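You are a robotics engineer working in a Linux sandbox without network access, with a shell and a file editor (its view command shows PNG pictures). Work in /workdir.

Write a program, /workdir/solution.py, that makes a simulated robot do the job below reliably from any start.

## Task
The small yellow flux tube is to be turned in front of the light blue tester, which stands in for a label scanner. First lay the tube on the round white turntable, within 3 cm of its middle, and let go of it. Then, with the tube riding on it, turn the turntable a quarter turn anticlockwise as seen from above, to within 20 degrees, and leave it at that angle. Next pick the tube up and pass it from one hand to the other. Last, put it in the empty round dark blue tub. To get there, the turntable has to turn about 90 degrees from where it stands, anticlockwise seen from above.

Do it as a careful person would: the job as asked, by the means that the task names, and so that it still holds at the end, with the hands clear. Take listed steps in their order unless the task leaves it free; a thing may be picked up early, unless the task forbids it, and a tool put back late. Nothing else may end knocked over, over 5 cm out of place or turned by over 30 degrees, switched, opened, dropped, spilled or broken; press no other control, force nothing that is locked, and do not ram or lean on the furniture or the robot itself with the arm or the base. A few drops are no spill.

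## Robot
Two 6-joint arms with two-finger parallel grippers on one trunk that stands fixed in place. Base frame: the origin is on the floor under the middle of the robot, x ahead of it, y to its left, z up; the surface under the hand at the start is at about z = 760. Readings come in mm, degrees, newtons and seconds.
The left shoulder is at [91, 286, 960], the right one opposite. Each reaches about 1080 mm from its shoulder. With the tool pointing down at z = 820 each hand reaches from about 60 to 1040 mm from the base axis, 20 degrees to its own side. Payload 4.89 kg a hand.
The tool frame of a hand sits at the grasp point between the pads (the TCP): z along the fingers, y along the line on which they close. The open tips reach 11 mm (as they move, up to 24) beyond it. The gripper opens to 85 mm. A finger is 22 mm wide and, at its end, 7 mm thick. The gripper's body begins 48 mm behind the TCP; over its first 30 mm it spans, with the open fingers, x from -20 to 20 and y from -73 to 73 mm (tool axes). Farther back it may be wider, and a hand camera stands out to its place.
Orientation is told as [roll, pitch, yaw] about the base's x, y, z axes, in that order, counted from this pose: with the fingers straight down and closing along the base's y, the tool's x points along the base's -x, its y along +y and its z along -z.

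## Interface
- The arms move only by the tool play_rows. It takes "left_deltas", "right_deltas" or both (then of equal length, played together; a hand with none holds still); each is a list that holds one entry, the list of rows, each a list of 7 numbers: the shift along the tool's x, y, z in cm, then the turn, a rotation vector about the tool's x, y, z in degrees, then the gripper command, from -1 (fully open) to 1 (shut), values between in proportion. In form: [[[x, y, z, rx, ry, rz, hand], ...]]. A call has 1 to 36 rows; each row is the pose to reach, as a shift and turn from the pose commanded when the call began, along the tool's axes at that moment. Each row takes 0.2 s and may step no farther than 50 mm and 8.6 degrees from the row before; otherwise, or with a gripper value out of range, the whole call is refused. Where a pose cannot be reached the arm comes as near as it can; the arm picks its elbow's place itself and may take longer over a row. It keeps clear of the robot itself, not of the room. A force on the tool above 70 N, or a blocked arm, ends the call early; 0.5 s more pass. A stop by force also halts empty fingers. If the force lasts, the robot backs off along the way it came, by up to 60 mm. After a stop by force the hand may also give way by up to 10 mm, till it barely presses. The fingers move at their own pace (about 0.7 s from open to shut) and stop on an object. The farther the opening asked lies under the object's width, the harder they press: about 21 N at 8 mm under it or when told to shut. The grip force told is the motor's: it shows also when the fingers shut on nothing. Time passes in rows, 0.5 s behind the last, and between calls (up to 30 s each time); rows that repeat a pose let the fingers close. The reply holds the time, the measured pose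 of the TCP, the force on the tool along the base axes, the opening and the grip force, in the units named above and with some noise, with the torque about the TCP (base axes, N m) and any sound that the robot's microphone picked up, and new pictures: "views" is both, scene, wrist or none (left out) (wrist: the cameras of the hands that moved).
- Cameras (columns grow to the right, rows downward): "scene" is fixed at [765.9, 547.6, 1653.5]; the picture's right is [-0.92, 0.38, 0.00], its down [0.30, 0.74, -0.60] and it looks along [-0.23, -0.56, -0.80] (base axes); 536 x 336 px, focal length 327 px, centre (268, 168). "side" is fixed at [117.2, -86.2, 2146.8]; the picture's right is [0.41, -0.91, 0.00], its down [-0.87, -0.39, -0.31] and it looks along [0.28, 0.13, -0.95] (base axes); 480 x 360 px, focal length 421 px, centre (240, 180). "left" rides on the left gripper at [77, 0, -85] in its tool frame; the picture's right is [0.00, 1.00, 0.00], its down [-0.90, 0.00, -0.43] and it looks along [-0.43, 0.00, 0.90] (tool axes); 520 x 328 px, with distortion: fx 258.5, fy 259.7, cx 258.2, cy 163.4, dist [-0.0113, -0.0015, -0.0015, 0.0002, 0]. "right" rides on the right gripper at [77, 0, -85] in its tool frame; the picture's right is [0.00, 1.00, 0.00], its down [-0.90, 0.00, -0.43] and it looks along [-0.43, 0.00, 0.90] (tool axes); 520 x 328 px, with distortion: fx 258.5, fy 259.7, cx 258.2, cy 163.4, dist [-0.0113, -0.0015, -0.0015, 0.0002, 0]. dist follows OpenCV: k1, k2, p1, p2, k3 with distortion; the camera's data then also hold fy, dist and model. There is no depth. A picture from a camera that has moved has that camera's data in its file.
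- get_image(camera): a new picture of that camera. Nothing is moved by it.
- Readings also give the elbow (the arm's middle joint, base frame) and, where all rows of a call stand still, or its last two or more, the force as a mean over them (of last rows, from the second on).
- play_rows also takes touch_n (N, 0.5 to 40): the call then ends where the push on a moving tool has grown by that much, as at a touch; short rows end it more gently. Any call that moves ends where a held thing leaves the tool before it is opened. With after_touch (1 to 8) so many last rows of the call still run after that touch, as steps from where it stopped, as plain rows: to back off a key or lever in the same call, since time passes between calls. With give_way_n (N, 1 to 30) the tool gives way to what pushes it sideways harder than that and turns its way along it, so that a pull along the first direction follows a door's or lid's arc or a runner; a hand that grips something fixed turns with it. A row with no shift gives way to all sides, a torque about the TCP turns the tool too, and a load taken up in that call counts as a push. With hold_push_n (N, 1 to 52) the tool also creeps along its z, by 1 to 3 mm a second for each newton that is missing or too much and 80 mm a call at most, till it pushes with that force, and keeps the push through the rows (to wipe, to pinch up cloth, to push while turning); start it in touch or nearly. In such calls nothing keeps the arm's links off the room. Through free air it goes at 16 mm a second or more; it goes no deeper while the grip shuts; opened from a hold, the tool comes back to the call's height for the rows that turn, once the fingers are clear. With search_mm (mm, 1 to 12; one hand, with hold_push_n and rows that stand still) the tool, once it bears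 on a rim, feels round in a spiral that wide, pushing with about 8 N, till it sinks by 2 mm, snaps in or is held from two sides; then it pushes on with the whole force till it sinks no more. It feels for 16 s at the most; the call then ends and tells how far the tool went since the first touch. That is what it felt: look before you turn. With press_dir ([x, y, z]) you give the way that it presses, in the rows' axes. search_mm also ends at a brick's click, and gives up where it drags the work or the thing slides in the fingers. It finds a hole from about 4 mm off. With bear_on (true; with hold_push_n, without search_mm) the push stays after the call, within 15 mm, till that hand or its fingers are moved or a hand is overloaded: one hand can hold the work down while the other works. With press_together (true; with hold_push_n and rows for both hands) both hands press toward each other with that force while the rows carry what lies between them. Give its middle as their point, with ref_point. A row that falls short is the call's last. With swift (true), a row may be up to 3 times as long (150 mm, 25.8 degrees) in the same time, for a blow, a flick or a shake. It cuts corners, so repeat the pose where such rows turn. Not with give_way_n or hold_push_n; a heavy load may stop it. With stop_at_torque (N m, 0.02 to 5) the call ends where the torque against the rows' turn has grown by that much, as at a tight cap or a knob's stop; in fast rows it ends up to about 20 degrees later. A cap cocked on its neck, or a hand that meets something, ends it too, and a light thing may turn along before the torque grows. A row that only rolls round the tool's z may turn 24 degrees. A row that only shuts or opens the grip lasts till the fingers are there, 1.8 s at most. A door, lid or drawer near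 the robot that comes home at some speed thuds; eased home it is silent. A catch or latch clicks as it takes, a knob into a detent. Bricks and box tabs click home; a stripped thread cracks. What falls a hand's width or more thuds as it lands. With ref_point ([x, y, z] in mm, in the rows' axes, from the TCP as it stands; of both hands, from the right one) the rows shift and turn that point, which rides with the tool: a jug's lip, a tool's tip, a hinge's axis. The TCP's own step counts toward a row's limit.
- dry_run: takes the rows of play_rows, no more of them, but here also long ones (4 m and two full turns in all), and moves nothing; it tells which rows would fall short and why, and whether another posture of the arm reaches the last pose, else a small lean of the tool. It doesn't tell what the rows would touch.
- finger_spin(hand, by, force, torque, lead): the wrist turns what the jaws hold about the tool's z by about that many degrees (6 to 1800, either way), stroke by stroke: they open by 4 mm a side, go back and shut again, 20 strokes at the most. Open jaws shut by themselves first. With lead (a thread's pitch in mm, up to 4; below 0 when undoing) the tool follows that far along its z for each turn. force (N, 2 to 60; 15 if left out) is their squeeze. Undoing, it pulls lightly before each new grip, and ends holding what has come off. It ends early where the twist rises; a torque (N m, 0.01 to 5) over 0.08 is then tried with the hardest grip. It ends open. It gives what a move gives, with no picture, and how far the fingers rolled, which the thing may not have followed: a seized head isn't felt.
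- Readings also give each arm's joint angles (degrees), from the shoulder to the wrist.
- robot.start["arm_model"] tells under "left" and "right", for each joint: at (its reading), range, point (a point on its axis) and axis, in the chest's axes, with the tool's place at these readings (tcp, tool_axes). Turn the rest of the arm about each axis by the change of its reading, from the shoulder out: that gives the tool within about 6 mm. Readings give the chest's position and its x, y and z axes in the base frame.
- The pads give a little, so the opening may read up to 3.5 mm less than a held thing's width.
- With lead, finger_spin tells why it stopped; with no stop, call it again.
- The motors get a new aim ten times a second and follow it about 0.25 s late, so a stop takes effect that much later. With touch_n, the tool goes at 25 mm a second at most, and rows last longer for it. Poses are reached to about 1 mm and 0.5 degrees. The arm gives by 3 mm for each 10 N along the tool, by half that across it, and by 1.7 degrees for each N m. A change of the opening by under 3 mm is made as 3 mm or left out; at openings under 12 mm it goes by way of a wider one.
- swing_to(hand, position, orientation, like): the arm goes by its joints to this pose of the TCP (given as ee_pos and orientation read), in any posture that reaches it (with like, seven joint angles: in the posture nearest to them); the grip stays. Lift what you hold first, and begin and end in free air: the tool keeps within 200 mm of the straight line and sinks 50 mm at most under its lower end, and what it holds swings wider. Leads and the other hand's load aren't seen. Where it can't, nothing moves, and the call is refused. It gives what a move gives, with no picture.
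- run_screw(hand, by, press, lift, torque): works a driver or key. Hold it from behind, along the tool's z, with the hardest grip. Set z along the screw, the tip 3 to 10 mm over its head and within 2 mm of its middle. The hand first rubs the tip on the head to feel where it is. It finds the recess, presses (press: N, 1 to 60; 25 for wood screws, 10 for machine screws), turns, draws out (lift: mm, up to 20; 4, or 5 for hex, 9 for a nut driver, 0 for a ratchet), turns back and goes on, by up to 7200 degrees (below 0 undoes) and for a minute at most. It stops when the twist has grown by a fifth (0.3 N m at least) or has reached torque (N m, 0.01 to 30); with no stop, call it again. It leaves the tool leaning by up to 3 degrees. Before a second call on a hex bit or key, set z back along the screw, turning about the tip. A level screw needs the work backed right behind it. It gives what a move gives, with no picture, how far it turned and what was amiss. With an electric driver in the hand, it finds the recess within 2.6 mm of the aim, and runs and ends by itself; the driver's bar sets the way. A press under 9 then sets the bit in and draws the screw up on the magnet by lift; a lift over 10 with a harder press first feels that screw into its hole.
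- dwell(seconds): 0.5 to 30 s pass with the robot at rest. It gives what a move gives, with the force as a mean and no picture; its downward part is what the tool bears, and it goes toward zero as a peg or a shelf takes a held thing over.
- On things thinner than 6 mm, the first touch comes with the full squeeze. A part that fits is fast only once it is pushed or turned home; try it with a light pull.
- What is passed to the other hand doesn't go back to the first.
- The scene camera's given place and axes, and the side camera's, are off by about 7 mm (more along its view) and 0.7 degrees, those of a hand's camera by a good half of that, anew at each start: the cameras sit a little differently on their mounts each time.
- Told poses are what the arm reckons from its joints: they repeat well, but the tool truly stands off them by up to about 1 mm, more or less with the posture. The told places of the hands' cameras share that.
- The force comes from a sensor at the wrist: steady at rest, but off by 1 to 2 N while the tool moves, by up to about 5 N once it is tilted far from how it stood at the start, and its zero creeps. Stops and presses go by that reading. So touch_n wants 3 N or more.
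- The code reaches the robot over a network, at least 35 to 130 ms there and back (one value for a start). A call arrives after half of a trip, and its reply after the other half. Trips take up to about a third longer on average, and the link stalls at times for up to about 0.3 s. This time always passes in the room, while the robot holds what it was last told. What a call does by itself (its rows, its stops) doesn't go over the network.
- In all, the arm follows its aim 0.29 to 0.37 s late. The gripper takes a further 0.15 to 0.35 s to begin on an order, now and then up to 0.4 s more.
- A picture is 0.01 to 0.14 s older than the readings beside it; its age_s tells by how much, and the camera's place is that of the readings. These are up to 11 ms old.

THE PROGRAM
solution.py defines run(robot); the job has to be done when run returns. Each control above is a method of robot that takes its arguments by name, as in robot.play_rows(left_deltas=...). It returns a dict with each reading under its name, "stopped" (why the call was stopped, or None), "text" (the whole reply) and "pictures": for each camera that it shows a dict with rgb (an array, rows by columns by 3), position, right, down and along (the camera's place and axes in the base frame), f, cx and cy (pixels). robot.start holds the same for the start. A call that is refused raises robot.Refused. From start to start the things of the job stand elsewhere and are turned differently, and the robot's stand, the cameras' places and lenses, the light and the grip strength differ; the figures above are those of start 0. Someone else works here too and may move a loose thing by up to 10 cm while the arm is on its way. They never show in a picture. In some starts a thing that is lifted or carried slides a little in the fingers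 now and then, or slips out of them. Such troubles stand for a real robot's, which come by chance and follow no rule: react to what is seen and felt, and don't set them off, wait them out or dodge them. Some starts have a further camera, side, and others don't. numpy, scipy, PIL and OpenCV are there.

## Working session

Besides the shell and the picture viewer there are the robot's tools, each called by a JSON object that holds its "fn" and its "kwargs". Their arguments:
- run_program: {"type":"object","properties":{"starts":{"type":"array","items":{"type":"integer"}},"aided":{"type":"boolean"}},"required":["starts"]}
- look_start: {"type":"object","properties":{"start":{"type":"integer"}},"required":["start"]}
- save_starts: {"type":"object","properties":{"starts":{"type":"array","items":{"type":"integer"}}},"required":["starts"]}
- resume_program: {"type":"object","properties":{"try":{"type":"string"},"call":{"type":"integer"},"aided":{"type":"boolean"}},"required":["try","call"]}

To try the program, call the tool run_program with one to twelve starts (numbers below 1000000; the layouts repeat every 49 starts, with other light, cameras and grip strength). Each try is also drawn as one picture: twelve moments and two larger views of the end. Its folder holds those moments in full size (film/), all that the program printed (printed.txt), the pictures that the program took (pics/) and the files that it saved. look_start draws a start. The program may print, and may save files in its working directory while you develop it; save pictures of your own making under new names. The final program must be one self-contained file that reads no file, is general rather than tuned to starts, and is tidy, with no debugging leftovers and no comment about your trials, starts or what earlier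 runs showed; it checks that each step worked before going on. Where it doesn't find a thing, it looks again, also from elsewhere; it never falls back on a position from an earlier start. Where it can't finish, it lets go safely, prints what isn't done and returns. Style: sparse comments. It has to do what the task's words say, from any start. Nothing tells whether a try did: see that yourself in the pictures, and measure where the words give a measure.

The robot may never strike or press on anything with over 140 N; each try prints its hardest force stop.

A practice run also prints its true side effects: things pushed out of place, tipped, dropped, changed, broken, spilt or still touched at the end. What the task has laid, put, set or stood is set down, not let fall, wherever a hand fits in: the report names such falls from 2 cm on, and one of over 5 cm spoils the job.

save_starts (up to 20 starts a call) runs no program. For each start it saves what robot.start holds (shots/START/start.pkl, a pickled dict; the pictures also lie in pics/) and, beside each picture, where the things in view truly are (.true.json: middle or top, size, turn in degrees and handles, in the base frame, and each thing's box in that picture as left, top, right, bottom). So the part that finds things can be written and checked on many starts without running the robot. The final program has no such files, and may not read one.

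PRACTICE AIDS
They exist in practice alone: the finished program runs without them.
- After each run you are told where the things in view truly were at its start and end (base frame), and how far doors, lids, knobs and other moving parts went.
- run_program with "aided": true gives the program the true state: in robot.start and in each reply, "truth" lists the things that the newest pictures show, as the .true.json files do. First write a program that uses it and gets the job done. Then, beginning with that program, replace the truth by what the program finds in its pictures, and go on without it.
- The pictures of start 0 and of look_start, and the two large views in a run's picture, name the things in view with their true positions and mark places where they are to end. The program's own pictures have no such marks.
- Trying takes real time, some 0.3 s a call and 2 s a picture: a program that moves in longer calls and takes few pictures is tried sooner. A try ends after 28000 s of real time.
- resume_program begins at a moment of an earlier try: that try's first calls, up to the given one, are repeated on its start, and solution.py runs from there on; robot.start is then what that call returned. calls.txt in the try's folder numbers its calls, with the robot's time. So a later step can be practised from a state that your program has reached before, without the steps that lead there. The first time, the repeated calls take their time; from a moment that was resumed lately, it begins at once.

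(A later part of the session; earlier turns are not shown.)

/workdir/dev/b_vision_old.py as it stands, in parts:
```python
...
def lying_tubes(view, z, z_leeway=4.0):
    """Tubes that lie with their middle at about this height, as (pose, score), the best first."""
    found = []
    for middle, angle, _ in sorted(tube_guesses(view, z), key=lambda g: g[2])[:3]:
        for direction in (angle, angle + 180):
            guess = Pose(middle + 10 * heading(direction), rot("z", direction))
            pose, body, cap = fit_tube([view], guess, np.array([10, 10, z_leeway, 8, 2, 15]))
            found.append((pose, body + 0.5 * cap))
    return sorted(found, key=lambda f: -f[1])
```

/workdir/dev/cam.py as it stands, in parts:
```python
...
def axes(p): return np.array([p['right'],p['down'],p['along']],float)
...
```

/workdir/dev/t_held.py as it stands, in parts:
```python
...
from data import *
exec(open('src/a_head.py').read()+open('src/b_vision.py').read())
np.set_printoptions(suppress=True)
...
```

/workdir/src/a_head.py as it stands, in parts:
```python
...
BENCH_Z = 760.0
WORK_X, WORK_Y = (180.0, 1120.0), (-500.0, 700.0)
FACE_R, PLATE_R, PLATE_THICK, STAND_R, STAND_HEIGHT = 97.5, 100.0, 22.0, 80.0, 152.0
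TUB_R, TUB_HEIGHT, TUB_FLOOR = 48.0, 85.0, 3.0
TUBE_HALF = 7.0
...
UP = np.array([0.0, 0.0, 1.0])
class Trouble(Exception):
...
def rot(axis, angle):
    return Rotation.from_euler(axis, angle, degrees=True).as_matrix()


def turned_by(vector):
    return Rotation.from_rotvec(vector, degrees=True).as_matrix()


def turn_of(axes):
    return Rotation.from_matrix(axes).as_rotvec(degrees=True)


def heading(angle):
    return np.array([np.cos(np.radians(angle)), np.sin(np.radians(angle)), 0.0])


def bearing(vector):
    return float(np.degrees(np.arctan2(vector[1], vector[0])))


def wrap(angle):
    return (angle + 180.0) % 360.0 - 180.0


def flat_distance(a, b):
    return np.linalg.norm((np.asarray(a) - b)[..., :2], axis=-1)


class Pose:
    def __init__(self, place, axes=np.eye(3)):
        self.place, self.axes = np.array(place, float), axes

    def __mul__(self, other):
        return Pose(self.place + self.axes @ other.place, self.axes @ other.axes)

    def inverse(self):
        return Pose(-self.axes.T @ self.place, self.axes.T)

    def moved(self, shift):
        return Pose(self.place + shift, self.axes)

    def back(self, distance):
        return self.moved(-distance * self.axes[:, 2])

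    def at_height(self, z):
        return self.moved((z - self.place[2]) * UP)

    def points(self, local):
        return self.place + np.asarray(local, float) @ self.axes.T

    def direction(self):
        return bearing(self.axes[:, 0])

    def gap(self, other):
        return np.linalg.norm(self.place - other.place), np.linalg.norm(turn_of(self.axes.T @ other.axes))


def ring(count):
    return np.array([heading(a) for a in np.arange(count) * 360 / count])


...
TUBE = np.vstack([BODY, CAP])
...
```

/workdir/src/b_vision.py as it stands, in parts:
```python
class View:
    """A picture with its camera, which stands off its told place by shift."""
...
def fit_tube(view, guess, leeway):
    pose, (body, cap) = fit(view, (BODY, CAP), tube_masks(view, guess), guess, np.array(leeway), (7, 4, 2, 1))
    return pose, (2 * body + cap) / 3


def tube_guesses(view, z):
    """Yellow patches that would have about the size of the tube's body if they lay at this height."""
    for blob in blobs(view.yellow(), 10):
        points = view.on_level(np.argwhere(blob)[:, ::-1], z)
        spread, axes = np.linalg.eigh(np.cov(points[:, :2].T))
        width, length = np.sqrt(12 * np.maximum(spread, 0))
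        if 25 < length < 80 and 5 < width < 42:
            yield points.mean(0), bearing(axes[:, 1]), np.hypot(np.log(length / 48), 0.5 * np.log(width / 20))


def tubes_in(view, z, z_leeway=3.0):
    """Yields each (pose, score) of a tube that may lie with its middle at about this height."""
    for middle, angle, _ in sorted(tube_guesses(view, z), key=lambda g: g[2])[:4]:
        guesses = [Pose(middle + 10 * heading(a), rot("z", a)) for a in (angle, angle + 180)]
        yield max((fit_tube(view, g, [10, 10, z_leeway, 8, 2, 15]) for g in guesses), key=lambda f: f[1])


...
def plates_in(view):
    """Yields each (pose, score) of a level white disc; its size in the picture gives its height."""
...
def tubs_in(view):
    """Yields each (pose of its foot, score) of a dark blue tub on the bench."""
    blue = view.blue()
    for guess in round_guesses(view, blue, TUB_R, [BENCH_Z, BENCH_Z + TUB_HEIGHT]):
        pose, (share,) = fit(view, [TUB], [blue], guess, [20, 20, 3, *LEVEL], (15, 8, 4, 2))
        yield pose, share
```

```bash
cd /workdir && python3 - <<'E'
s=open('src/b_vision.py').read()
s=s.replace('''def tubes_in(view, z, z_leeway=3.0):
    """Yields each (pose, score) of a tube that may lie with its middle at about this height."""
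    for middle, angle, _ in sorted(tube_guesses(view, z), key=lambda g: g[2])[:4]:
        guesses = [Pose(middle + 10 * heading(a), rot("z", a)) for a in (angle, angle + 180)]
        yield max((fit_tube(view, g, [10, 10, z_leeway, 8, 2, 15]) for g in guesses), key=lambda f: f[1])
''','''def tubes_in(view, surface):
    """Yields each (pose, score) of a tube that may lie on a surface of about this height."""
    for middle, angle, _ in sorted(tube_guesses(view, surface + TUBE_HALF), key=lambda g: g[2])[:3]:
        guesses = [Pose(middle + 10 * heading(a), rot("z", a)) for a in (angle, angle + 180)]
        yield max((fit_tube(view, g, [10, 10, 8, 8, 2, 15]) for g in guesses), key=lambda f: f[1])
''')
s=s.replace("if 25 < length < 80 and 5 < width < 42:","if 25 < length < 80 and 5 < width < 42 and in_reach(points.mean(0)):")
s+='''

def best(found, least):
    pose, score = max(found, key=lambda f: f[1], default=(None, 0))
    return pose if score >= least else None
'''
open('src/b_vision.py','w').write(s)
s=open('src/a_head.py').read()
s=s.replace('''class Pose:''','''def in_reach(place):
    return WORK_X[0] < place[0] < WORK_X[1] and WORK_Y[0] < place[1] < WORK_Y[1]


def downward(yaw, pitch=0.0, roll=0.0):
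    return rot("xyz", [roll, pitch, yaw]) @ np.diag([-1.0, 1.0, -1.0])


class Pose:''')
s+='''

def corners(x, y, z):
    return np.array(list(itertools.product(x, (-y, y), z)), float)


# The hand in its tool frame, opened to OPEN: fingertips; knuckles; linkage, camera and wrist.
OPEN = 40.0
TIPS = corners((-11, 11), OPEN / 2 + 7, (21.6,))
KNUCKLES = corners((-14, 14), OPEN / 2 + 32, (-28,))
HAND = np.vstack([corners((-20, 20), 68, (-50, -85)), corners((55, 100), 22, (-68, -115))]
                 + [45 * ring(12) - z * UP for z in (90, 130, 170, 210)])
'''
open('src/a_head.py','w').write(s)
E
cat > src/c_arm.py <<'E'


class Arm:
    def __init__(self, robot, readings, name, rest):
        self.robot, self.readings, self.name = robot, readings, name
        self.rest = Pose(rest, downward(0))
        self.asked = 85.0
        self.camera_shift = np.zeros(3)
        self.held = None  # the tube's pose in the tool frame

    @property
    def pose(self):
        roll, pitch, yaw = self.readings[f"{self.name}_orientation"]
        return Pose(self.readings[f"{self.name}_ee_pos"], downward(yaw, pitch, roll))

    @property
    def opening(self):
        return self.readings[f"{self.name}_opening"]

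    def grips_tube(self):
        return 7 < self.opening < 27 and self.readings[f"{self.name}_grip_force"] > 5

    def check_grip(self):
        if self.held is not None and not self.grips_tube():
            self.held = None
            raise Trouble(f"the tube slipped out of the {self.name} hand")

    def play(self, poses, **options):
        """Returns why the arm stopped early, if it did."""
        for first in range(0, len(poses), 36):
            steps = [self.pose.inverse() * pose for pose in poses[first:first + 36]]
            rows = [np.r_[s.place / 10, turn_of(s.axes), 1 - self.asked / 42.5].tolist() for s in steps]
            self.readings.update(self.robot.play_rows(**{f"{self.name}_deltas": [rows]}, **options))
            stopped = self.readings["stopped"]
            if stopped and self.held is not None:
                self.readings.update(self.robot.dwell(seconds=0.5))
            self.check_grip()
            if stopped:
                return stopped
        return None

    def path(self, goal, step, eased):
        """Turns are counted from the upright hand, so that the wrist never passes through a half turn."""
        start, upright = self.pose, downward(0)
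        a, b = turn_of(start.axes @ upright), turn_of(goal.axes @ upright)
        rows = max(start.gap(goal)[0] / step, np.linalg.norm(b - a) / 8, 1) * (1.5 if eased else 1)
        t = np.linspace(0, 1, int(np.ceil(rows)) + 1)[1:]
        t = np.r_[t * t * (3 - 2 * t) if eased else t, 1]
        return [Pose(start.place + k * (goal.place - start.place), turned_by(a + k * (b - a)) @ upright) for k in t]

    def move(self, goal, step=45.0):
        for _ in range(2):
            stopped = self.play(self.path(goal, step, True))
            if stopped:
                raise Trouble(f"the {self.name} arm was stopped: {stopped}")
            if np.all(np.array(self.pose.gap(goal)) < (5, 3)):
                return
        raise Trouble(f"the {self.name} arm can't reach {goal.place.round()}")

    def feel(self, goal, step=2.0, force=3.0):
        """Moves slowly; tells whether it touched something on the way."""
        return bool(self.play(self.path(goal, step, False), touch_n=force))

    def creep(self, goal):
        if self.feel(goal, 5.0, 6.0):
            raise Trouble(f"something is in the way of the {self.name} hand")

    def rise(self, z):
        pose = self.pose
        if pose.place[2] < z - 5:
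            self.move(pose.back(min((z - pose.place[2]) / -pose.axes[2, 2], 300)))

    def grip(self, opening):
        self.asked, self.held = opening, None
        self.play([self.pose] * 2)
        if abs(self.opening - opening) > 3 and not self.grips_tube():
            self.readings.update(self.robot.dwell(seconds=0.7))

    def look(self):
        picture = self.robot.get_image(camera=self.name)["pictures"][self.name]
        return View(picture, self.pose.axes @ self.camera_shift)

    def see_held(self, expected):
        """The tube's pose in the tool frame, where it may have slid or swung between the pads; None if unseen."""
        view = self.look()
        guesses = (self.pose * Pose([x, 0, z], rot("y", swing)) * expected for x, z, swing in SLIPS)
        found = []
        for guess in guesses:
            found.append(fit_tube(view, guess, [8, 4, 5, 4, 15, 2]))
            if found[-1][1] > 0.92:
                break
        tube = best(found, 0.55)
        return tube and self.pose.inverse() * tube

    def take_hold(self, expected):
        self.grip(0)
        seen = self.see_held(expected) if self.grips_tube() else None
        if seen is None:
            self.grip(OPEN)
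            raise Trouble(f"the {self.name} hand missed the tube")
        self.held = seen

    def follow_held(self):
        self.held = self.see_held(self.held) or self.held

    def calibrate(self, place):
        """The held tube truly is at this place in the tool frame: the rest is the camera's offset."""
        error = np.clip(place - self.held.place, -12, 12)
        self.camera_shift = self.camera_shift + error
        self.held = self.held.moved(error)
E
python3 - <<'E'
s=open('/workdir/src/c_arm.py').read()
s=s.replace('''        guesses = (self.pose * Pose([x, 0, z], rot("y", swing)) * expected for x, z, swing in SLIPS)
        found = []
        for guess in guesses:
            found.append''','''        found = []
        for swing, slide in itertools.product((0, 25, -25, 50, -50), (0, 8, -8, 16, -16)):
            guess = self.pose * Pose(PAD, rot("y", swing)) * expected.moved(-PAD) * Pose([slide, 0, 0])
            found.append''').replace("> 0.92:","> 0.88:")
open('/workdir/src/c_arm.py','w').write(s)
s=open('/workdir/src/a_head.py').read()
s=s.replace("OPEN = 40.0\n","OPEN = 40.0\nPAD = np.array([0.0, 0.0, 17.0])\n")
open('/workdir/src/a_head.py','w').write(s)
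E
cat > src/d_job.py <<'E'


class Job:
    PASS_YAW, PASS_PITCH = -95.0, 60.0

    def __init__(self, robot):
        self.robot = robot
        readings = dict(robot.start)
        self.giver = Arm(robot, readings, "left", [520, 400, 1100])
        self.taker = Arm(robot, readings, "right", [480, -230, 1100])
        self.fixed_cameras = [name for name in ("scene", "side") if name in robot.start["pictures"]]
        views = [View(picture) for picture in robot.start["pictures"].values()]
        self.plate = best((f for view in views for f in plates_in(view)), 0.5)
        self.tub = best((f for view in views for f in tubs_in(view)), 0.3)
        self.tube = best((f for view in views for f in self.lying_tubes(view)), 0.7)
        self.tried_grasps = []
        self.turned = 0.0

    @property
    def clear_z(self):
        return (self.plate.place[2] if self.plate else BENCH_Z + STAND_HEIGHT) + 85

    def travel(self, arm, goal):
        arm.rise(self.clear_z)
        arm.move(goal)

    def park(self, arm):
        if arm.pose.gap(arm.rest)[0] > 10:
            self.travel(arm, arm.rest)

    def on_plate(self, tube):
        return (self.plate is not None and flat_distance(tube.place, self.plate.place) < PLATE_R
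                and tube.place[2] > self.plate.place[2] - 20)

    def lying_tubes(self, view):
        yield from tubes_in(view, BENCH_Z)
        if self.plate:
            yield from (f for f in tubes_in(view, self.plate.place[2]) if self.on_plate(f[0]))

    def viewpoints(self, arm, finder, last, above):
        """Over where the thing was last seen, then over what the fixed cameras show, then all round."""
        if last:
            yield above(last)
        self.park(arm)
        pictures = [self.robot.get_image(camera=name)["pictures"][name] for name in self.fixed_cameras]
        found = [f for picture in pictures for f in finder(View(picture))]
        for pose, _ in sorted(found, key=lambda f: -f[1])[:3]:
            yield above(pose)
        if self.plate:
            for yaw in (-90, 0, 90):
                yield Pose(self.plate.place - 110 * heading(yaw) + 150 * UP, downward(yaw))
        for x, y in ((800, 350), (550, 300), (400, 50), (400, -180), (700, -150), (900, 50)):
            yield Pose([x, y, self.clear_z + 100], downward(0))

    def search(self, arm, what, finder, least, last, above):
        self.park(self.taker if arm is self.giver else self.giver)
        for viewpoint in self.viewpoints(arm, finder, last, above):
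            self.travel(arm, viewpoint)
            found = best(finder(arm.look()), least)
            if found:
                return found
        raise Trouble(f"the {what} can't be found")

    def over_plate(self, yaw, plate=None):
        return Pose((plate or self.plate).place + 90 * UP, downward(yaw))

    def view_plate(self, arm, yaw):
        """Goes over the turntable, also if that has been moved, and returns the picture."""
        for _ in range(3):
            self.travel(arm, self.over_plate(yaw))
            view, before = arm.look(), self.plate
            self.plate = best(plates_in(view), 0.45) or self.search(
                arm, "turntable", plates_in, 0.45, None, lambda plate: self.over_plate(yaw, plate))
            if self.plate.gap(before)[0] < 20:
                return view
        raise Trouble("the turntable isn't seen at one place")

    def survey(self):
        """Two views of the turntable with the hand turned between them give the hand camera's offset."""
        arm = self.giver
        arm.asked = OPEN
        self.plate = self.search(arm, "turntable", plates_in, 0.45, self.plate, lambda p: self.over_plate(20, p))
        sights = []
        for yaw in (20, -100):
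            self.view_plate(arm, yaw)
            sights.append((arm.pose.axes[:2, :2], self.plate.place[:2]))
        (axes_a, a), (axes_b, b) = sights
        shift = np.r_[np.linalg.solve(axes_a - axes_b, b - a), 0]
        if np.linalg.norm(shift) > 18:
            raise Trouble("the turntable isn't seen at one place")
        arm.camera_shift = arm.camera_shift + shift
        self.plate = self.plate.moved(arm.pose.axes @ shift)

    def clearance(self, points):
        posts = [(self.plate, PLATE_R, -PLATE_THICK, 0), (self.plate, STAND_R, -STAND_HEIGHT, 0)]
        posts += [(self.tub, TUB_R, 0, TUB_HEIGHT)] if self.tub else []
        gaps = []
        for pose, radius, low, high in posts:
            z = points[:, 2] - pose.place[2]
            gaps.append(np.max([flat_distance(points, pose.place) - radius, low - z, z - high], axis=0).min())
        return min(gaps)

    def plan_grasp(self, tube, wishes):
        """The hand's pose, fingertips on the surface, that is nearest to a wish and has room to come in.

        A wish is (cost, place along the tube, yaw from the cap's direction, pitch)."""
        surface = tube.place[2] - TUBE_HALF
        choices = itertools.product(wishes, (0, 15, -15, 30, -30), (0, 10, -10, 20, -20), (0, 25, -25))
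        least, chosen = np.inf, None
        for (cost, along, flip, wished), pitch, roll, skew in choices:
            yaw = wrap(tube.direction() + flip + skew)
            cost += abs(pitch - wished) + 2 * abs(roll) + 1.5 * abs(skew) + 0.05 * abs(yaw)
            if cost >= least or abs(yaw) > 150:
                continue
            hand = Pose(tube.points([along, 0, 0]), downward(yaw, pitch, roll)).back(PAD[2])
            hand = hand.moved((surface - hand.points(TIPS)[:, 2].min()) * UP)
            cost += 10 * max(0, 35 - (hand.points(HAND)[:, 2].min() - surface))
            cost += 60 * sum(np.all(np.array(hand.gap(tried)) < (15, 8)) for tried in self.tried_grasps)
            if not self.on_plate(tube):
                swept = np.vstack([hand.back(d).points(np.vstack([TIPS, KNUCKLES, HAND])) for d in range(0, 200, 12)])
                cost += 12 * max(0, 12 - self.clearance(swept))
            if cost < least:
                least, chosen = cost, hand
        return chosen

    def find_tube(self, arm, wishes):
        def above(tube):
            yaw = bearing(-self.plan_grasp(tube, wishes).axes[:, 0])
            return Pose(tube.place, downward(yaw)).at_height(max(self.clear_z, tube.place[2] + 130))

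        arm.asked = OPEN
        self.tube = self.search(arm, "tube", self.lying_tubes, 0.75, self.tube, above)

    def approach(self, arm, wishes):
        """Comes in along the fingers' line until a close look agrees with the plan."""
        for _ in range(5):
            grasp = self.plan_grasp(self.tube, wishes)
            if np.any(np.array(arm.pose.gap(grasp.back(50))) > (20, 10)):
                self.travel(arm, grasp.back(max((self.clear_z - grasp.place[2]) / -grasp.axes[2, 2], 50)))
            if self.clearance(grasp.back(50).points(HAND)) < 35 and not self.on_plate(self.tube):
                arm.creep(grasp.back(50))
            else:
                arm.move(grasp.back(50), 30)
            seen = best(self.lying_tubes(arm.look()), 0.7)
            if seen is None:
                self.find_tube(arm, wishes)
                continue
            self.tube, planned = seen, grasp
            grasp = self.plan_grasp(seen, wishes)
            if np.all(np.array(grasp.gap(planned)) < (8, 6)):
                return grasp
        raise Trouble("the tube isn't seen at one place")

    def pick(self, arm, wishes):
        grasp = self.approach(arm, wishes)
        self.tried_grasps.append(grasp)
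        arm.creep(grasp.back(28))
        if not arm.feel(grasp.back(-15)):
            raise Trouble("the fingers find no surface under the tube")
        surface = arm.pose.points(TIPS)[:, 2].min()
        arm.move(arm.pose.moved(4 * UP))
        arm.take_hold(arm.pose.inverse() * self.tube)
        tube = arm.pose * arm.held
        arm.calibrate(arm.pose.inverse().points(tube.at_height(surface + TUBE_HALF).place) * [1, 0, 1])
        self.tried_grasps.clear()
        self.lying_grip = Pose(np.zeros(3), arm.pose.axes)

    def set_on_plate(self, arm, turn_to_come):
        """Lays the tube in the middle, such that after the turn its tail points toward the other hand."""
        tail = bearing(-(downward(0) @ arm.held.axes)[:, 0]) + turn_to_come
        yaw = min(range(-130, 71, 5), key=lambda a: abs(wrap(tail + a - self.PASS_YAW)))
        self.view_plate(arm, yaw)
        arm.follow_held()
        sag = -np.degrees(np.arctan(arm.held.axes[2, 0] / arm.held.axes[0, 0]))
        hand = Pose(self.plate.place, downward(yaw, np.clip(sag, -30, 30) if abs(sag) > 10 else 0))
        hand = hand.moved(hand.place - (hand * arm.held).place)
        lowest = np.vstack([(hand * arm.held).points(TUBE), hand.points(TIPS * [1, 0.6, 1])])[:, 2].min()
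        hand = hand.moved((self.plate.place[2] - lowest) * UP)
        arm.move(hand.moved(20 * UP), 25)
        if not arm.feel(hand.moved(-15 * UP)):
            raise Trouble("the turntable isn't felt under the tube")
        self.tube = arm.pose * arm.held
        arm.grip(OPEN)

    def tube_on_plate(self):
        view = self.view_plate(self.giver, self.PASS_YAW)
        tube = best(tubes_in(view, self.plate.place[2]), 0.6)
        if tube is None or not self.on_plate(tube):
            raise Trouble("the tube isn't on the turntable")
        self.tube = tube
        return flat_distance(tube.place, self.plate.place)

    def lay(self):
        arm = self.giver
        if arm.held is None:
            wishes = [(0, 0, 0, 0), (3, 0, 180, 0)]
            self.find_tube(arm, wishes)
            self.pick(arm, wishes)
        self.set_on_plate(arm, 90 - self.turned)
        if self.tube_on_plate() > 20:
            raise Trouble("the tube isn't in the middle of the turntable")

    def drag_plate(self, angle):
        """Shut fingertips press lightly on the plate, clear of the tube, and lead it round."""
        arm = self.giver

        def at(a, height):
            return Pose(self.plate.place + 68 * heading(a) + height * UP, downward(wrap(a - 180)))

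        first = 130 - angle / 2
        arm.asked = 0
        arm.move(at(first, 75))
        arm.move(at(first, 42), 25)
        if not arm.feel(at(first, 8)):
            raise Trouble("the turntable isn't felt")
        height = arm.pose.place[2] - self.plate.place[2]
        arc = [at(a, height) for a in np.linspace(first, first + angle, int(abs(angle) / 3.4) + 2)]
        arm.play(arc[:1] * 3 + arc[:30] + arc[:30][-1:] * 2, hold_push_n=7)
        arm.move(arm.pose.moved(40 * UP), 20)
        arm.asked = OPEN

    def turn(self):
        """The tube that rides on the plate shows how far that has turned."""
        for _ in range(4):
            if abs(90 - self.turned) < 5:
                return
            before = self.tube
            self.drag_plate(90 - self.turned)
            self.tube_on_plate()
            self.turned += wrap(self.tube.direction() - before.direction())
        if abs(90 - self.turned) > 12:
            raise Trouble(f"the turntable stands at {self.turned:.0f} degrees")

    def hand_over(self):
        giver, taker = self.giver, self.taker
        if giver.held is None:
            wishes = [(0, 14, 180, 0), (60, 0, 0, 0)]
            self.find_tube(giver, wishes)
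            self.pick(giver, wishes)
        self.travel(giver, self.over_plate(self.PASS_YAW))
        giver.follow_held()
        tube = giver.pose * giver.held
        grip = tube.points([-19, 0, -2])
        if giver.held.axes[0, 0] < 0.94 or not -46 < giver.pose.inverse().points(grip)[0] < -27:
            self.set_on_plate(giver, 0)
            raise Trouble("the tube's tail doesn't stand out of the hand")
        meeting = Pose(grip, downward(self.PASS_YAW, self.PASS_PITCH)).back(15)
        taker.asked = OPEN + 2
        self.travel(taker, meeting.back(150))
        taker.move(meeting.back(45), 25)
        giver.check_grip()
        giver.follow_held()
        if (giver.pose * giver.held).gap(tube)[0] > 4:
            raise Trouble("the tube has slid in the hand")
        if taker.feel(meeting, 5, 5):
            raise Trouble("the hands touch")
        expected = taker.pose.inverse() * giver.pose * giver.held
        taker.take_hold(expected)
        taker.calibrate(expected.place * [1, 0, 1])
        self.tube = tube.at_height(self.plate.place[2] + TUBE_HALF)
        giver.grip(OPEN + 5)
        taker.check_grip()
        giver.move(giver.pose.moved(30 * UP - 50 * heading(self.PASS_YAW)), 25)

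    def in_tub(self):
        arm = self.taker
        self.travel(arm, Pose(self.tub.place + [45, 0, 240], downward(0)))
        view = arm.look()
        self.tub = best(tubs_in(view), 0.3) or self.tub
        floor = self.tub.place[2] + TUB_FLOOR
        return any(flat_distance(place, self.tub.place) < TUB_R for place, _, _ in tube_guesses(view, floor + 10))

    def over_tub(self, tub, height):
        """Knuckles in the middle of the tub, but shifted so that the tube too goes in."""
        hand = Pose(tub.place + height * UP, downward(0))
        if self.taker.held is None:
            return hand
        x = (hand * self.taker.held).points(TUBE)[:, 0] - tub.place[0]
        return hand.moved([np.clip(0, 12 - TUB_R - x.min(), TUB_R - 12 - x.max()), 0, 0])

    def put_in_tub(self):
        arm = self.taker
        if arm.held is None:
            if self.tub and self.in_tub():
                return
            wishes = [(0, -15, 180, 30), (5, 14, 0, 30), (10, -15, 0, -30), (15, 14, 180, -30)]
            self.find_tube(arm, wishes)
            self.pick(arm, wishes)
        self.tub = self.search(arm, "tub", tubs_in, 0.33, self.tub, lambda tub: self.over_tub(tub, 230))
        for _ in range(4):
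            arm.follow_held()
            hang = arm.held.points(TUBE)[:, 2].max()
            arm.move(self.over_tub(self.tub, TUB_HEIGHT + hang + 20), 30)
            before, self.tub = self.tub, best(tubs_in(arm.look()), 0.3)
            if self.tub is None:
                self.tub = before
                raise Trouble("the tub has gone from under the hand")
            if flat_distance(before.place, self.tub.place) < 5:
                break
        tub = self.tub.at_height(BENCH_Z)
        lowest = max(TUB_FLOOR + hang - 2, TUB_HEIGHT - 19)
        arm.move(self.over_tub(tub, TUB_HEIGHT + hang + 10), 20)
        arm.creep(self.over_tub(tub, lowest + 22))
        arm.feel(self.over_tub(tub, lowest))
        arm.grip(arm.opening + 7)
        arm.move(arm.pose.moved(40 * UP), 8)
        if not self.in_tub():
            raise Trouble("the tube isn't in the tub")

    def withdraw(self):
        for arm in (self.taker, self.giver):
            if arm.held is None:
                arm.move(arm.pose.back(60), 20)
                arm.rise(self.clear_z)

    def persist(self, step):
        for tries_left in range(5, -1, -1):
            try:
                return step()
            except Trouble as trouble:
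                if not tries_left:
                    raise
                print(f"Trying again: {trouble}.")
                self.withdraw()

    def let_go(self):
        for arm in (self.taker, self.giver):
            if arm.held is not None:
                self.set_on_plate(arm, 0)
            self.park(arm)


def run(robot):
    job = Job(robot)
    steps = [("find the turntable", job.survey), ("lay the tube on it", job.lay), ("turn it a quarter", job.turn),
             ("pass the tube to the other hand", job.hand_over), ("put the tube in the tub", job.put_in_tub)]
    try:
        while steps:
            job.persist(steps[0][1])
            steps.pop(0)
        print(f"Done: the turntable was turned by {job.turned:.0f} degrees and the tube is in the tub.")
    except (Trouble, robot.Refused) as trouble:
        print(f"Not done: {'; '.join(name for name, _ in steps)} ({trouble}).")
    try:
        job.let_go()
    except (Trouble, robot.Refused) as trouble:
        print(f"The hands aren't back at rest: {trouble}.")
E
cat > dev/trace.py <<'E'


# ---- development trace ----
_out = []
def _f(x):
    if isinstance(x, Pose):
        e = Rotation.from_matrix(x.axes).as_euler('xyz', degrees=True)
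        return f"P{x.place.round(1).tolist()}{e.round().astype(int).tolist()}".replace(' ', '')
    if isinstance(x, np.ndarray): return str(x.round(1).tolist())
    if isinstance(x, float): return f"{x:.2f}"
    if isinstance(x, (Arm, Job, View)): return getattr(x, 'name', '')
    if callable(x) or isinstance(x, list): return ''
    return str(x)[:110]
def _wrap(cls, name, extra=lambda *a: ''):
    fn = getattr(cls, name)
    def w(*a, **k):
        try:
            r = fn(*a, **k)
        except Exception as e:
            _out.append(f"{name} {' '.join(map(_f, a))} !! {e!r}"); raise
        _out.append(f"{name} {' '.join(map(_f, a))} -> {_f(r)} {extra(*a)}")
        return r
    setattr(cls, name, w)
_st = lambda s, *a: f"t={s.readings['time']} at{np.round(s.pose.place,1).tolist()} op={s.opening} g={s.readings[s.name+'_grip_force']} F={s.readings[s.name+'_contact_force']} {(s.readings['stopped'] or '')[:200]}"
for _n in ('move', 'feel', 'grip'): _wrap(Arm, _n, _st)
_wrap(Arm, 'see_held'); _wrap(Arm, 'calibrate', lambda s, *a: _f(s.camera_shift)); _wrap(Arm, 'check_grip') if 0 else None
for _n in ('survey', 'approach', 'tube_on_plate', 'turn', 'in_tub', 'drag_plate'):
    _wrap(Job, _n, lambda s, *a: f"plate={_f(s.plate)} tube={_f(s.tube)} tub={_f(s.tub)} turned={s.turned:.1f} shift={_f(s.giver.camera_shift)}")
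_best = best
def best(found, least):
    found = list(found); r = _best(found, least)
    _out.append(f"  best {[round(float(f[1]),2) for f in found]} least {least} -> {_f(r)}")
    return r
_run = run
class _Spy:
    def __init__(s, r): s._r = r; s.log = []; s.n = 0; s.last = r.start
    def __getattr__(s, k):
        a = getattr(s._r, k)
        if k not in ('play_rows', 'get_image', 'dwell'): return a
        def w(**kw):
            r = a(**kw); s.n += 1
            if k == 'get_image':
                c = kw['camera']; t = r.get('truth')
                _out.append(f"  [pic {len(s.log)} call {s.n}] {c} " + ' '.join(f"{x['name'][-4:]}={x.get('centre')},{x.get('now', x.get('yaw'))},{x.get('tilt','')}" for x in (t or []) if x['name'] in ('yellow flux tube', 'turntable', 'dark blue tub')))
                s.log.append(dict(tag='', cam=c, pic=r['pictures'][c], truth=t, state={q: v for q, v in s.last.items() if q not in ('pictures', 'truth', 'text', 'arm_model')}))
            else:
                s.last = r
                if r['stopped'] and 'as much as was asked' not in r['stopped']: _out.append(f"  [call {s.n}] STOP {r['stopped']}")
                for line in r['text'].split('\n'):
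                    if 'sound' in line or 'heard' in line: _out.append(f"  [call {s.n}] {line}")
            return r
        return w
def run(robot):
    import pickle, traceback
    spy = _Spy(robot)
    try: _run(spy)
    except Exception: print(traceback.format_exc())
    open('out.txt', 'w').write('\n'.join(_out)); pickle.dump(spy.log, open('log.pkl', 'wb'))
E
cat > build.sh <<'E'
#!/bin/sh
cd /workdir; cat src/a_head.py src/b_vision.py src/c_arm.py src/d_job.py > solution.py
for f in "$@"; do cat dev/$f.py >> solution.py; done
python3 -c "import ast;ast.parse(open('solution.py').read())" && wc -l solution.py
E
chmod +x build.sh; ./build.sh trace
```

```text
804 solution.py
```

```bash
cd /workdir && sed -i '/self.lying_grip/d; s/sag = -np.degrees/sag = np.degrees/' src/d_job.py && ./build.sh trace
```

```text
803 solution.py
```

{"fn": "run_program", "kwargs": {"starts": [4,5], "aided": true}}

```text
start 4: the program ran to its end; ended at 144 s after 74 calls; force stops 0; side effects: none; picture: runs/009_start4/film.png
truly, at the start (base frame, mm): yellow flux tube middle [810.0, 375.0, 767.0], turned -45.0 degrees; turntable plate top [757.0, 92.0, 912.0], turned -135.0 degrees; turntable middle [757.0, 92.0, 906.0], turned to 0.0 degrees (shut 0.0, open 360.0); dark blue tub middle [424.0, -92.0, 803.0], turned 146.0 degrees; turntable base middle [757.0, 92.0, 895.0], turned -135.0 degrees; red test probe middle [467.0, -254.0, 769.0], turned 135.0 degrees; unwound stator core middle [757.0, 92.0, 825.0], turned -135.0 degrees
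truly, at the end (base frame, mm): yellow flux tube middle [426.0, -95.0, 771.0], turned -175.0 degrees; turntable plate top [757.0, 92.0, 912.0], turned -49.0 degrees; turntable middle [757.0, 92.0, 906.0], turned to 85.6 degrees (shut 0.0, open 360.0); dark blue tub middle [424.0, -92.0, 803.0], turned 146.0 degrees; red test probe middle [467.0, -254.0, 769.0], turned 135.0 degrees; probe lead middle [648.0, -374.0, 764.0]; turntable base middle [757.0, 92.0, 895.0], turned -135.0 degrees; earth lead middle [764.0, -217.0, 766.0]; test voltage dial middle [757.0, -439.0, 820.0], turned to 0.0 degrees (shut 0.0, open 100.0)
truly, parts that move: turntable turns from 0 (shut) to 360 (open) degrees: 0 at the start, -0.1 to 85.6 on the way, 85.6 at the end; test voltage dial turns from 0 (shut) to 100 (open) degrees: 0 at the start, 0 to 0 on the way, 0 at the end; coil tester power key slides from 0 (shut) to 2 (open) mm: -0 at the start, -0 to -0 on the way, -0 at the end; coil tester test key slides from 0 (shut) to 2 (open) mm: -0 at the start, -0 to -0 on the way, -0 at the end; high voltage key slides from 0 (shut) to 2 (open) mm: -0 at the start, -0 to -0 on the way, -0 at the end
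Done: the turntable was turned by 85 degrees and the tube is in the tub.

start 5: the program ran to its end; ended at 141 s after 73 calls; force stops 0; side effects: none; picture: runs/009_start5/film.png
truly, at the start (base frame, mm): yellow flux tube middle [793.0, 395.0, 767.0], turned -45.0 degrees; turntable plate top [721.0, 127.0, 912.0], turned -135.0 degrees; turntable middle [721.0, 127.0, 906.0], turned to 0.0 degrees (shut 0.0, open 360.0); dark blue tub middle [329.0, -63.0, 803.0], turned -77.0 degrees; turntable base middle [721.0, 127.0, 895.0], turned -135.0 degrees; unwound stator core middle [721.0, 127.0, 825.0], turned -135.0 degrees; red test probe middle [432.0, -219.0, 769.0], turned 135.0 degrees
truly, at the end (base frame, mm): yellow flux tube middle [333.0, -58.0, 771.0], turned -173.0 degrees; turntable plate top [721.0, 127.0, 912.0], turned -47.0 degrees; turntable middle [721.0, 127.0, 906.0], turned to 87.9 degrees (shut 0.0, open 360.0); dark blue tub middle [329.0, -63.0, 803.0], turned -77.0 degrees; red test probe middle [432.0, -219.0, 769.0], turned 135.0 degrees; probe lead middle [612.0, -339.0, 764.0]; turntable base middle [721.0, 127.0, 895.0], turned -135.0 degrees; test voltage dial middle [721.0, -403.0, 820.0], turned to 0.0 degrees (shut 0.0, open 100.0); earth lead middle [729.0, -182.0, 766.0]; unwound stator core middle [721.0, 127.0, 825.0], turned -135.0 degrees; high voltage key middle [767.0, -371.0, 797.0], slid to -0.0 (shut 0.0, open 2.0)
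truly, parts that move: turntable turns from 0 (shut) to 360 (open) degrees: 0 at the start, -0.1 to 88 on the way, 87.9 at the end; test voltage dial turns from 0 (shut) to 100 (open) degrees: 0 at the start, 0 to 0 on the way, 0 at the end; high voltage key slides from 0 (shut) to 2 (open) mm: -0 at the start, -0 to -0 on the way, -0 at the end; coil tester power key slides from 0 (shut) to 2 (open) mm: -0 at the start, -0 to -0 on the way, -0 at the end; coil tester test key slides from 0 (shut) to 2 (open) mm: -0 at the start, -0 to -0 on the way, -0 at the end; insulation tester power key slides from 0 (shut) to 2 (open) mm: -0 at the start, -0 to -0 on the way, -0 at the end
Done: the turntable was turned by 88 degrees and the tube is in the tub.
```

```bash
cd /workdir && cut -c1-230 runs/009_start4/out.txt | sed 's/\.0\b//g; s/, /,/g'
```

```text
  best [1,0.44,0.26,0.58,0.22,0.04,0.29,0.16,0.1,1,0.13,0.27] least 0.5 -> P[767.5,98.8,932.8][0,0,0]
  best [0.83,0.21,0.32,0.92,0.08,0.04,0.89,0.2] least 0.3 -> P[422.1,-92,764.5][0,0,0]
  best [1,0.98,1,0.98] least 0.7 -> P[817.9,365.8,770.7][-1,0,-46]
move right P[480,-230,1100][180,0,180] -> None t=6.4 at[479.8,-230.1,1099.8] op=85 g=0.1 F=[0.1,-0.1,0.5] 
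move left P[767.5,98.8,1022.8][-180,0,-160] -> None t=10.5 at[767.8,98.7,1023.2] op=40.6 g=0 F=[-0.3,0.8,0.2] 
  [pic 0 call 3] left tube=[810,375,767],-45,0 able=[757,92,906],0, tub=[424,-92,803],146,0
  best [0.73,0.06,0.2] least 0.45 -> P[758.2,94.1,911.9][0,0,0]
move left P[758.2,94.1,1001.9][-180,0,-160] -> None t=12.1 at[757.8,94.1,1001.6] op=40.6 g=0 F=[0.3,0.1,0.1] 
  [pic 1 call 5] left tube=[810,375,767],-45,0 able=[757,92,906],0, tub=[424,-92,803],146,0
  best [0.86,0.04,0.11] least 0.45 -> P[759,94.5,912.4][0,0,0]
move left P[759,94.5,1002.4][180,0,80] -> None t=18 at[758.8,94.3,1002.3] op=40.6 g=0 F=[0,0.1,0] 
  [pic 2 call 7] left tube=[810,375,767],-45,0 able=[757,92,906],0, tub=[424,-92,803],146,0
  best [0.81,0.14] least 0.45 -> P[758.6,96.6,911.4][0,0,0]
survey  -> None plate=P[759.4,95.6,911.4][0,0,0] tube=P[817.9,365.8,770.7][-1,0,-46] tub=P[422.1,-92,764.5][0,0,0] turned=0 shift=[-0.8,0.9,0]
move left P[817.9,365.8,996.4][-180,0,134] -> None t=21.3 at[820.4,365.6,997] op=40.6 g=0.1 F=[0,-0.5,0.2] 
  [pic 3 call 9] left tube=[810,375,767],-45,0 able=[757,92,906],0, tub=[424,-92,803],146,0
  best [1] least 0.75 -> P[807.5,376.6,769.6][1,0,-46]
move left P[807.5,376.6,996.4][180,0,134] -> None t=23.2 at[806.9,377.2,996.4] op=40.6 g=0.1 F=[0.5,0.1,0] 
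move left P[807.5,376.6,834.2][180,0,134] 30 -> None t=25.9 at[806.8,376.3,834.1] op=40.6 g=0 F=[-0.3,0.3,-0.9] 
  [pic 4 call 12] left tube=[810,375,767],-45,0 able=[757,92,906],0, tub=[424,-92,803],146,0
  best [1] least 0.7 -> P[808.2,376.8,768.7][0,1,-45]
approach  left  -> P[808.2,376.8,783.3][-180,0,135] plate=P[759.4,95.6,911.4][0,0,0] tube=P[808.2,376.8,768.7][0,1,-45] tub=P[422.1,-92,764.5][0,0,0] turned=0 shift=[-0.8,0.9,0]
feel left P[808.2,376.8,811.3][-180,0,135] 5.00 6.00 -> False t=28.2 at[808.3,376.5,811.4] op=40.6 g=0 F=[0.1,-0.1,0] 
feel left P[808.2,376.8,768.3][-180,0,135] -> True t=32.2 at[808.3,376.5,781.9] op=40.6 g=0 F=[0.8,0.3,1.5] stopped in row 17 (left hand): the force on the tool changed by as much as was asked; the commanded pose now lies on
move left P[808.3,376.5,785.9][180,0,134] -> None t=33.5 at[808.7,377.5,785.8] op=40.6 g=0.1 F=[0.4,0.2,0.1] 
grip left 0 -> None t=35.2 at[808.7,377.5,785.8] op=19.1 g=27.3 F=[0.6,0.4,0] 
  [pic 5 call 17] left tube=[810,376,767],-48,1 able=[757,92,906],0, tub=[424,-92,803],146,0
  best [0.93] least 0.55 -> P[809.1,377.4,768.7][1,1,-48]
see_held left P[-0.1,-0.9,17.1][180,-1,180] -> P[-0.3,0.2,17.1][-180,-1,-177] 
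calibrate left [-0.3,0,18.5] -> None [-0.8,0.7,1.4]
move left P[808.4,377.2,996.4][180,0,134] -> None t=37.9 at[808.2,376.7,996.3] op=19.1 g=26.3 F=[0.6,-0.2,-1.1] 
move left P[759.4,95.6,1001.4][180,0,180] -> None t=40.8 at[759.5,95.8,1001.8] op=19.1 g=27 F=[0.2,0.8,-0.6] 
  [pic 6 call 20] left tube=[762,96,983],-3,0 able=[757,92,906],0, tub=[424,-92,803],146,0
  best [0.84,0.08,0.11] least 0.45 -> P[759.2,95.6,910.9][0,0,0]
  [pic 7 call 21] left tube=[762,96,983],-3,0 able=[757,92,906],0, tub=[424,-92,803],146,0
  best [0.9] least 0.55 -> P[759.8,96.9,982.5][-1,0,-3]
see_held left P[-0.3,0,18.5][-180,-1,-177] -> P[-0.3,1.2,19.3][180,0,-177] 
move left P[758.9,94.4,957.3][180,0,180] 25 -> None t=42.9 at[759.1,95.3,957.8] op=19.1 g=26.7 F=[0,-0.2,0.3] 
feel left P[758.9,94.4,922.3][180,0,180] -> True t=47.1 at[758.8,94.7,937.4] op=19.1 g=26.7 F=[0.5,0.4,0.4] 
grip left 40.00 -> None t=48.7 at[758.8,94.7,937.4] op=40.2 g=0.1 F=[0.5,0.3,0.5] 
move left P[758.8,94.8,995.9][-180,0,-180] -> None t=50 at[758.4,94.6,995.7] op=40.2 g=0.1 F=[0.4,-0.1,-0.8] 
move left P[759.2,95.6,1000.9][180,0,85] -> None t=54.5 at[759.1,95.2,1001.4] op=40.2 g=0 F=[-0.2,0.3,-0.2] 
  [pic 8 call 28] left tube=[761,95,919],-2,0 able=[757,92,906],0, tub=[424,-92,803],146,0
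  best [0.82,0.17,0.13] least 0.45 -> P[759.3,95.8,909.9][0,0,0]
  best [0.99] least 0.6 -> P[760.1,96.1,918.3][-2,0,-2]
tube_on_plate  -> 0.86 plate=P[759.3,95.8,909.9][0,0,0] tube=P[760.1,96.1,918.3][-2,0,-2] tub=P[422.1,-92,764.5][0,0,0] turned=0 shift=[-0.8,0.7,1.4]
move left P[765.3,163.6,984.9][180,0,85] -> None t=56.6 at[765.7,163.8,985] op=0 g=21.2 F=[-0.1,-0.6,0.2] 
move left P[765.3,163.6,951.9][180,0,85] 25 -> None t=57.9 at[765.1,163.8,951.3] op=0 g=22.1 F=[0.2,0.4,0.9] 
feel left P[765.3,163.6,917.9][180,0,85] -> True t=60.8 at[765.3,163.8,935.1] op=0 g=22.5 F=[0.2,-0.4,0.3] stopped in row 12 (left hand): the force on the tool changed by as much as was asked; the commanded pose now lies on 
move left P[691.6,102,975.1][180,0,175] 20 -> None t=69.6 at[691.7,101.8,971.9] op=0 g=22.2 F=[0.5,-0.2,-0.5] 
drag_plate  90.00 -> None plate=P[759.3,95.8,909.9][0,0,0] tube=P[760.1,96.1,918.3][-2,0,-2] tub=P[422.1,-92,764.5][0,0,0] turned=0 shift=[-0.8,0.7,1.4]
move left P[691.7,101.7,994.9][180,0,175] -> None t=70.9 at[691.7,101.9,995.1] op=40.2 g=0 F=[0.1,-0.2,-0.5] 
move left P[759.3,95.8,999.9][180,0,85] -> None t=75.2 at[759.7,96.1,998.8] op=40.2 g=0.1 F=[-0.8,0,0.1] 
  [pic 9 call 36] left tube=[754,97,919],84,0 able=[757,92,906],85.6, tub=[424,-92,803],146,0
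  best [0.89,0.22,0.08] least 0.45 -> P[752.5,96.8,910.6][0,0,0]
  best [1] least 0.6 -> P[753.3,97.4,916.7][1,1,83]
tube_on_plate  -> 0.99 plate=P[752.5,96.8,910.6][0,0,0] tube=P[753.3,97.4,916.7][1,1,83] tub=P[422.1,-92,764.5][0,0,0] turned=0 shift=[-0.8,0.7,1.4]
turn  -> None plate=P[752.5,96.8,910.6][0,0,0] tube=P[753.3,97.4,916.7][1,1,83] tub=P[422.1,-92,764.5][0,0,0] turned=85.2 shift=[-0.8,0.7,1.4]
move left P[753.3,97.4,1046.7][180,0,83] -> None t=77.1 at[752.8,97,1047.5] op=40.2 g=0 F=[0.5,0.5,-0.4] 
  [pic 10 call 38] left tube=[754,97,919],84,0 able=[757,92,906],85.6, tub=[424,-92,803],146,0
  best [0.41,0.93] least 0.75 -> P[753,97.6,916.4][1,0,83]
move left P[754.7,111.5,995.6][180,0,83] -> None t=78.9 at[755.2,112,995.6] op=40.2 g=0 F=[0.4,0.3,0.5] 
move left P[754.7,111.5,981][180,0,83] 30 -> None t=80.2 at[754.5,110.7,980.6] op=40.2 g=0 F=[-0.3,0.5,0.6] 
  [pic 11 call 41] left tube=[754,97,919],84,0 able=[757,92,906],85.6, tub=[424,-92,803],146,0
  best [0.99] least 0.7 -> P[753.2,96.9,916.6][0,1,83]
approach  left  -> P[754.9,110.8,931.2][180,0,83] plate=P[752.5,96.8,910.6][0,0,0] tube=P[753.2,96.9,916.6][0,1,83] tub=P[422.1,-92,764.5][0,0,0] turned=85.2 shift=[-0.8,0.7,1.4]
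feel left P[754.9,110.8,959.2][180,0,83] 5.00 6.00 -> False t=82.4 at[754.7,111,960] op=40.2 g=0 F=[0.5,0.2,1.3] 
feel left P[754.9,110.8,916.2][180,0,83] -> True t=86.1 at[754.8,110.8,933.4] op=40.2 g=0.4 F=[-0.2,0.1,0.5] stopped in row 16 (left hand): the force on the tool changed by as much as was asked; the commanded pose now lies on 
move left P[754.8,110.8,937.4][180,0,83] -> None t=87.4 at[754.8,111.2,937.3] op=40.2 g=0 F=[0.1,0.1,0.1] 
grip left 0 -> None t=89.1 at[754.8,111.2,937.4] op=16.8 g=27 F=[-0.2,0.2,0.3] 
  [pic 12 call 46] left tube=[754,97,919],84,0 able=[757,92,906],85.6, tub=[424,-92,803],146,0
  best [0.95] least 0.55 -> P[752.8,94.9,913.9][0,3,84]
see_held left P[-14.4,0.1,20.7][180,-1,0] -> P[-16.5,-0.1,23.5][-180,-3,0] 
calibrate left [-16.5,-0,18.6] -> None [-0.8,0.8,-3.5]
move left P[754.8,111.2,995.6][180,0,83] -> None t=90.5 at[755.3,110.8,995.9] op=16.8 g=26.9 F=[0.1,0.7,-1.1] 
move left P[752.5,96.8,1000.6][180,0,85] -> None t=91.8 at[752,97.1,1000.2] op=16.8 g=26.4 F=[-0.3,0.3,-0.3] 
  [pic 13 call 49] left tube=[751,83,982],86,1 able=[757,92,906],85.6, tub=[424,-92,803],146,0
  best [0.96] least 0.55 -> P[750.6,80.5,981][1,4,86]
see_held left P[-16.5,0,18.6][-180,-3,0] -> P[-16.7,0.2,19.2][-179,-4,-1] 
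move right P[736.7,-80.8,1062.7][180,-60,85] -> None t=97 at[736.8,-80.4,1062.7] op=42.5 g=0.1 F=[0.2,1.1,0.2] 
move right P[744.7,9.7,1010.2][180,-60,85] 25 -> None t=99.3 at[744.5,9.9,1010] op=42.5 g=0.1 F=[0.1,1.7,-0.2] 
  [pic 14 call 52] left tube=[751,83,982],86,1 able=[757,92,906],85.6, tub=[424,-92,803],146,0
  best [0.95] least 0.55 -> P[750.6,81,981.4][2,3,86]
see_held left P[-16.7,0.2,19.2][-179,-4,-1] -> P[-16.5,0.1,18.7][-179,-3,-1] 
feel right P[748.1,48.6,987.7][180,-60,85] 5 5 -> False t=102.2 at[748.6,48.7,988.3] op=42.5 g=0 F=[0.7,1.7,0.5] 
grip right 0 -> None t=103.8 at[748.6,48.6,988.2] op=21.4 g=27.4 F=[0.1,1.5,0.6] 
  [pic 15 call 55] right tube=[751,83,982],86,1 able=[757,92,906],85.6, tub=[424,-92,803],146,0
  best [0.77,0.78,0.56,0.52,0.56,0.74,0.56,0.6,0.32,0.56,0.72,0.71,0.68,0.57,0.48,0.7,0.25,0.69,0.26,0.52,0.51,0.41,0.55,0.38,0.56] least 0.55 -> P[749.9,83.2,981.9][1,-9,86]
see_held right P[10,-0.8,31.4][-176,-63,-2] -> P[11.8,-1.7,33.1][-178,-51,-1] 
calibrate right [10,-0,31.4] -> None [-1.8,1.7,-1.7]
grip left 45.00 -> None t=109.3 at[752.1,97.2,1000.1] op=45.6 g=0.1 F=[0,0.2,-0.2] 
move left P[756.5,147,1030.1][-179,0,85] 25 -> None t=111 at[756.9,147.2,1030.1] op=45.6 g=0 F=[0,-0.3,-0.4] 
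move left P[520,400,1100][180,0,180] -> None t=115.5 at[519.3,399.1,1098.9] op=45.6 g=0.1 F=[0.5,-0.2,-0.3] 
move right P[747.6,35.8,995.6][180,-60,85] -> None t=116.8 at[747.1,35.6,995.5] op=21.4 g=27.1 F=[0.2,2.5,-0.2] 
move right P[422.1,-92,994.5][180,0,180] -> None t=121.9 at[422.3,-92,995.8] op=21.4 g=27.1 F=[0.1,0.1,0] 
  [pic 16 call 61] right tube=[411,-93,963],-177,60 able=[757,92,906],85.6, tub=[424,-92,803],146,0
  best [0.61,0.1,0.11] least 0.33 -> P[425.6,-89.9,761.3][0,0,0]
  [pic 17 call 62] right tube=[411,-93,963],-177,60 able=[757,92,906],85.6, tub=[424,-92,803],146,0
  best [0.93] least 0.55 -> P[412.9,-91,964.6][3,57,-178]
see_held right P[10,0,31.4][-178,-51,-1] -> P[9.4,1.2,31.2][-177,-57,-2] 
move right P[425.6,-89.9,928.3][180,0,180] 30 -> None t=124.1 at[425,-89.7,927.9] op=21.4 g=26.8 F=[0.9,-0.3,0.8] 
  [pic 18 call 64] right tube=[414,-90,895],-178,60 able=[757,92,906],85.6, tub=[424,-92,803],146,0
  best [0.56,0.17,0.16] least 0.3 -> P[425.1,-90.1,762.6][0,0,0]
move right P[425.1,-90.1,917][180,0,180] 20 -> None t=125.8 at[425,-89.5,916.7] op=21.4 g=26.9 F=[0.2,-0.3,0.6] 
feel right P[425.1,-90.1,848][180,0,180] 5.00 6.00 -> False t=129.5 at[425.5,-90.2,848.1] op=21.4 g=26.9 F=[0.2,-0.8,0.3] 
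feel right P[425.1,-90.1,826][180,0,180] -> True t=133.8 at[425,-90.6,828.4] op=21.4 g=26.5 F=[0.1,0.2,0.5] 
grip right 28.40 -> None t=135.2 at[425,-90.6,828.4] op=28.9 g=0.1 F=[-0.2,0.1,0.8] 
move right P[425,-90.6,868.4][-180,0,-180] 8 -> None t=137.7 at[425.1,-90.7,868.5] op=28.9 g=0.2 F=[0.8,-0.4,0.3] 
move right P[425.5,-90,995.6][-180,0,-180] -> None t=139.6 at[425.3,-90,995.5] op=28.9 g=0 F=[0.2,-0.5,0.6] 
move right P[470.1,-90.1,1002.6][180,0,180] -> None t=141.1 at[470.6,-90.3,1002.7] op=28.9 g=0 F=[0.5,0,0.8] 
  [pic 19 call 73] right tube=[426,-95,771],-175,0 able=[757,92,906],85.6, tub=[424,-92,803],146,0
  best [0.73,0.1,0.07] least 0.3 -> P[424.8,-89.8,762.3][0,0,0]
in_tub  -> True plate=P[752.5,96.8,910.6][0,0,0] tube=P[750.6,80.5,917.6][1,4,86] tub=P[424.8,-89.8,762.3][0,0,0] turned=85.2 shift=[-0.8,0.8,-3.5]
move right P[480,-230,1100][180,0,180] -> None t=143.5 at[479.4,-229.8,1099.5] op=28.9 g=0 F=[0.5,-0.1,0.1] 
```

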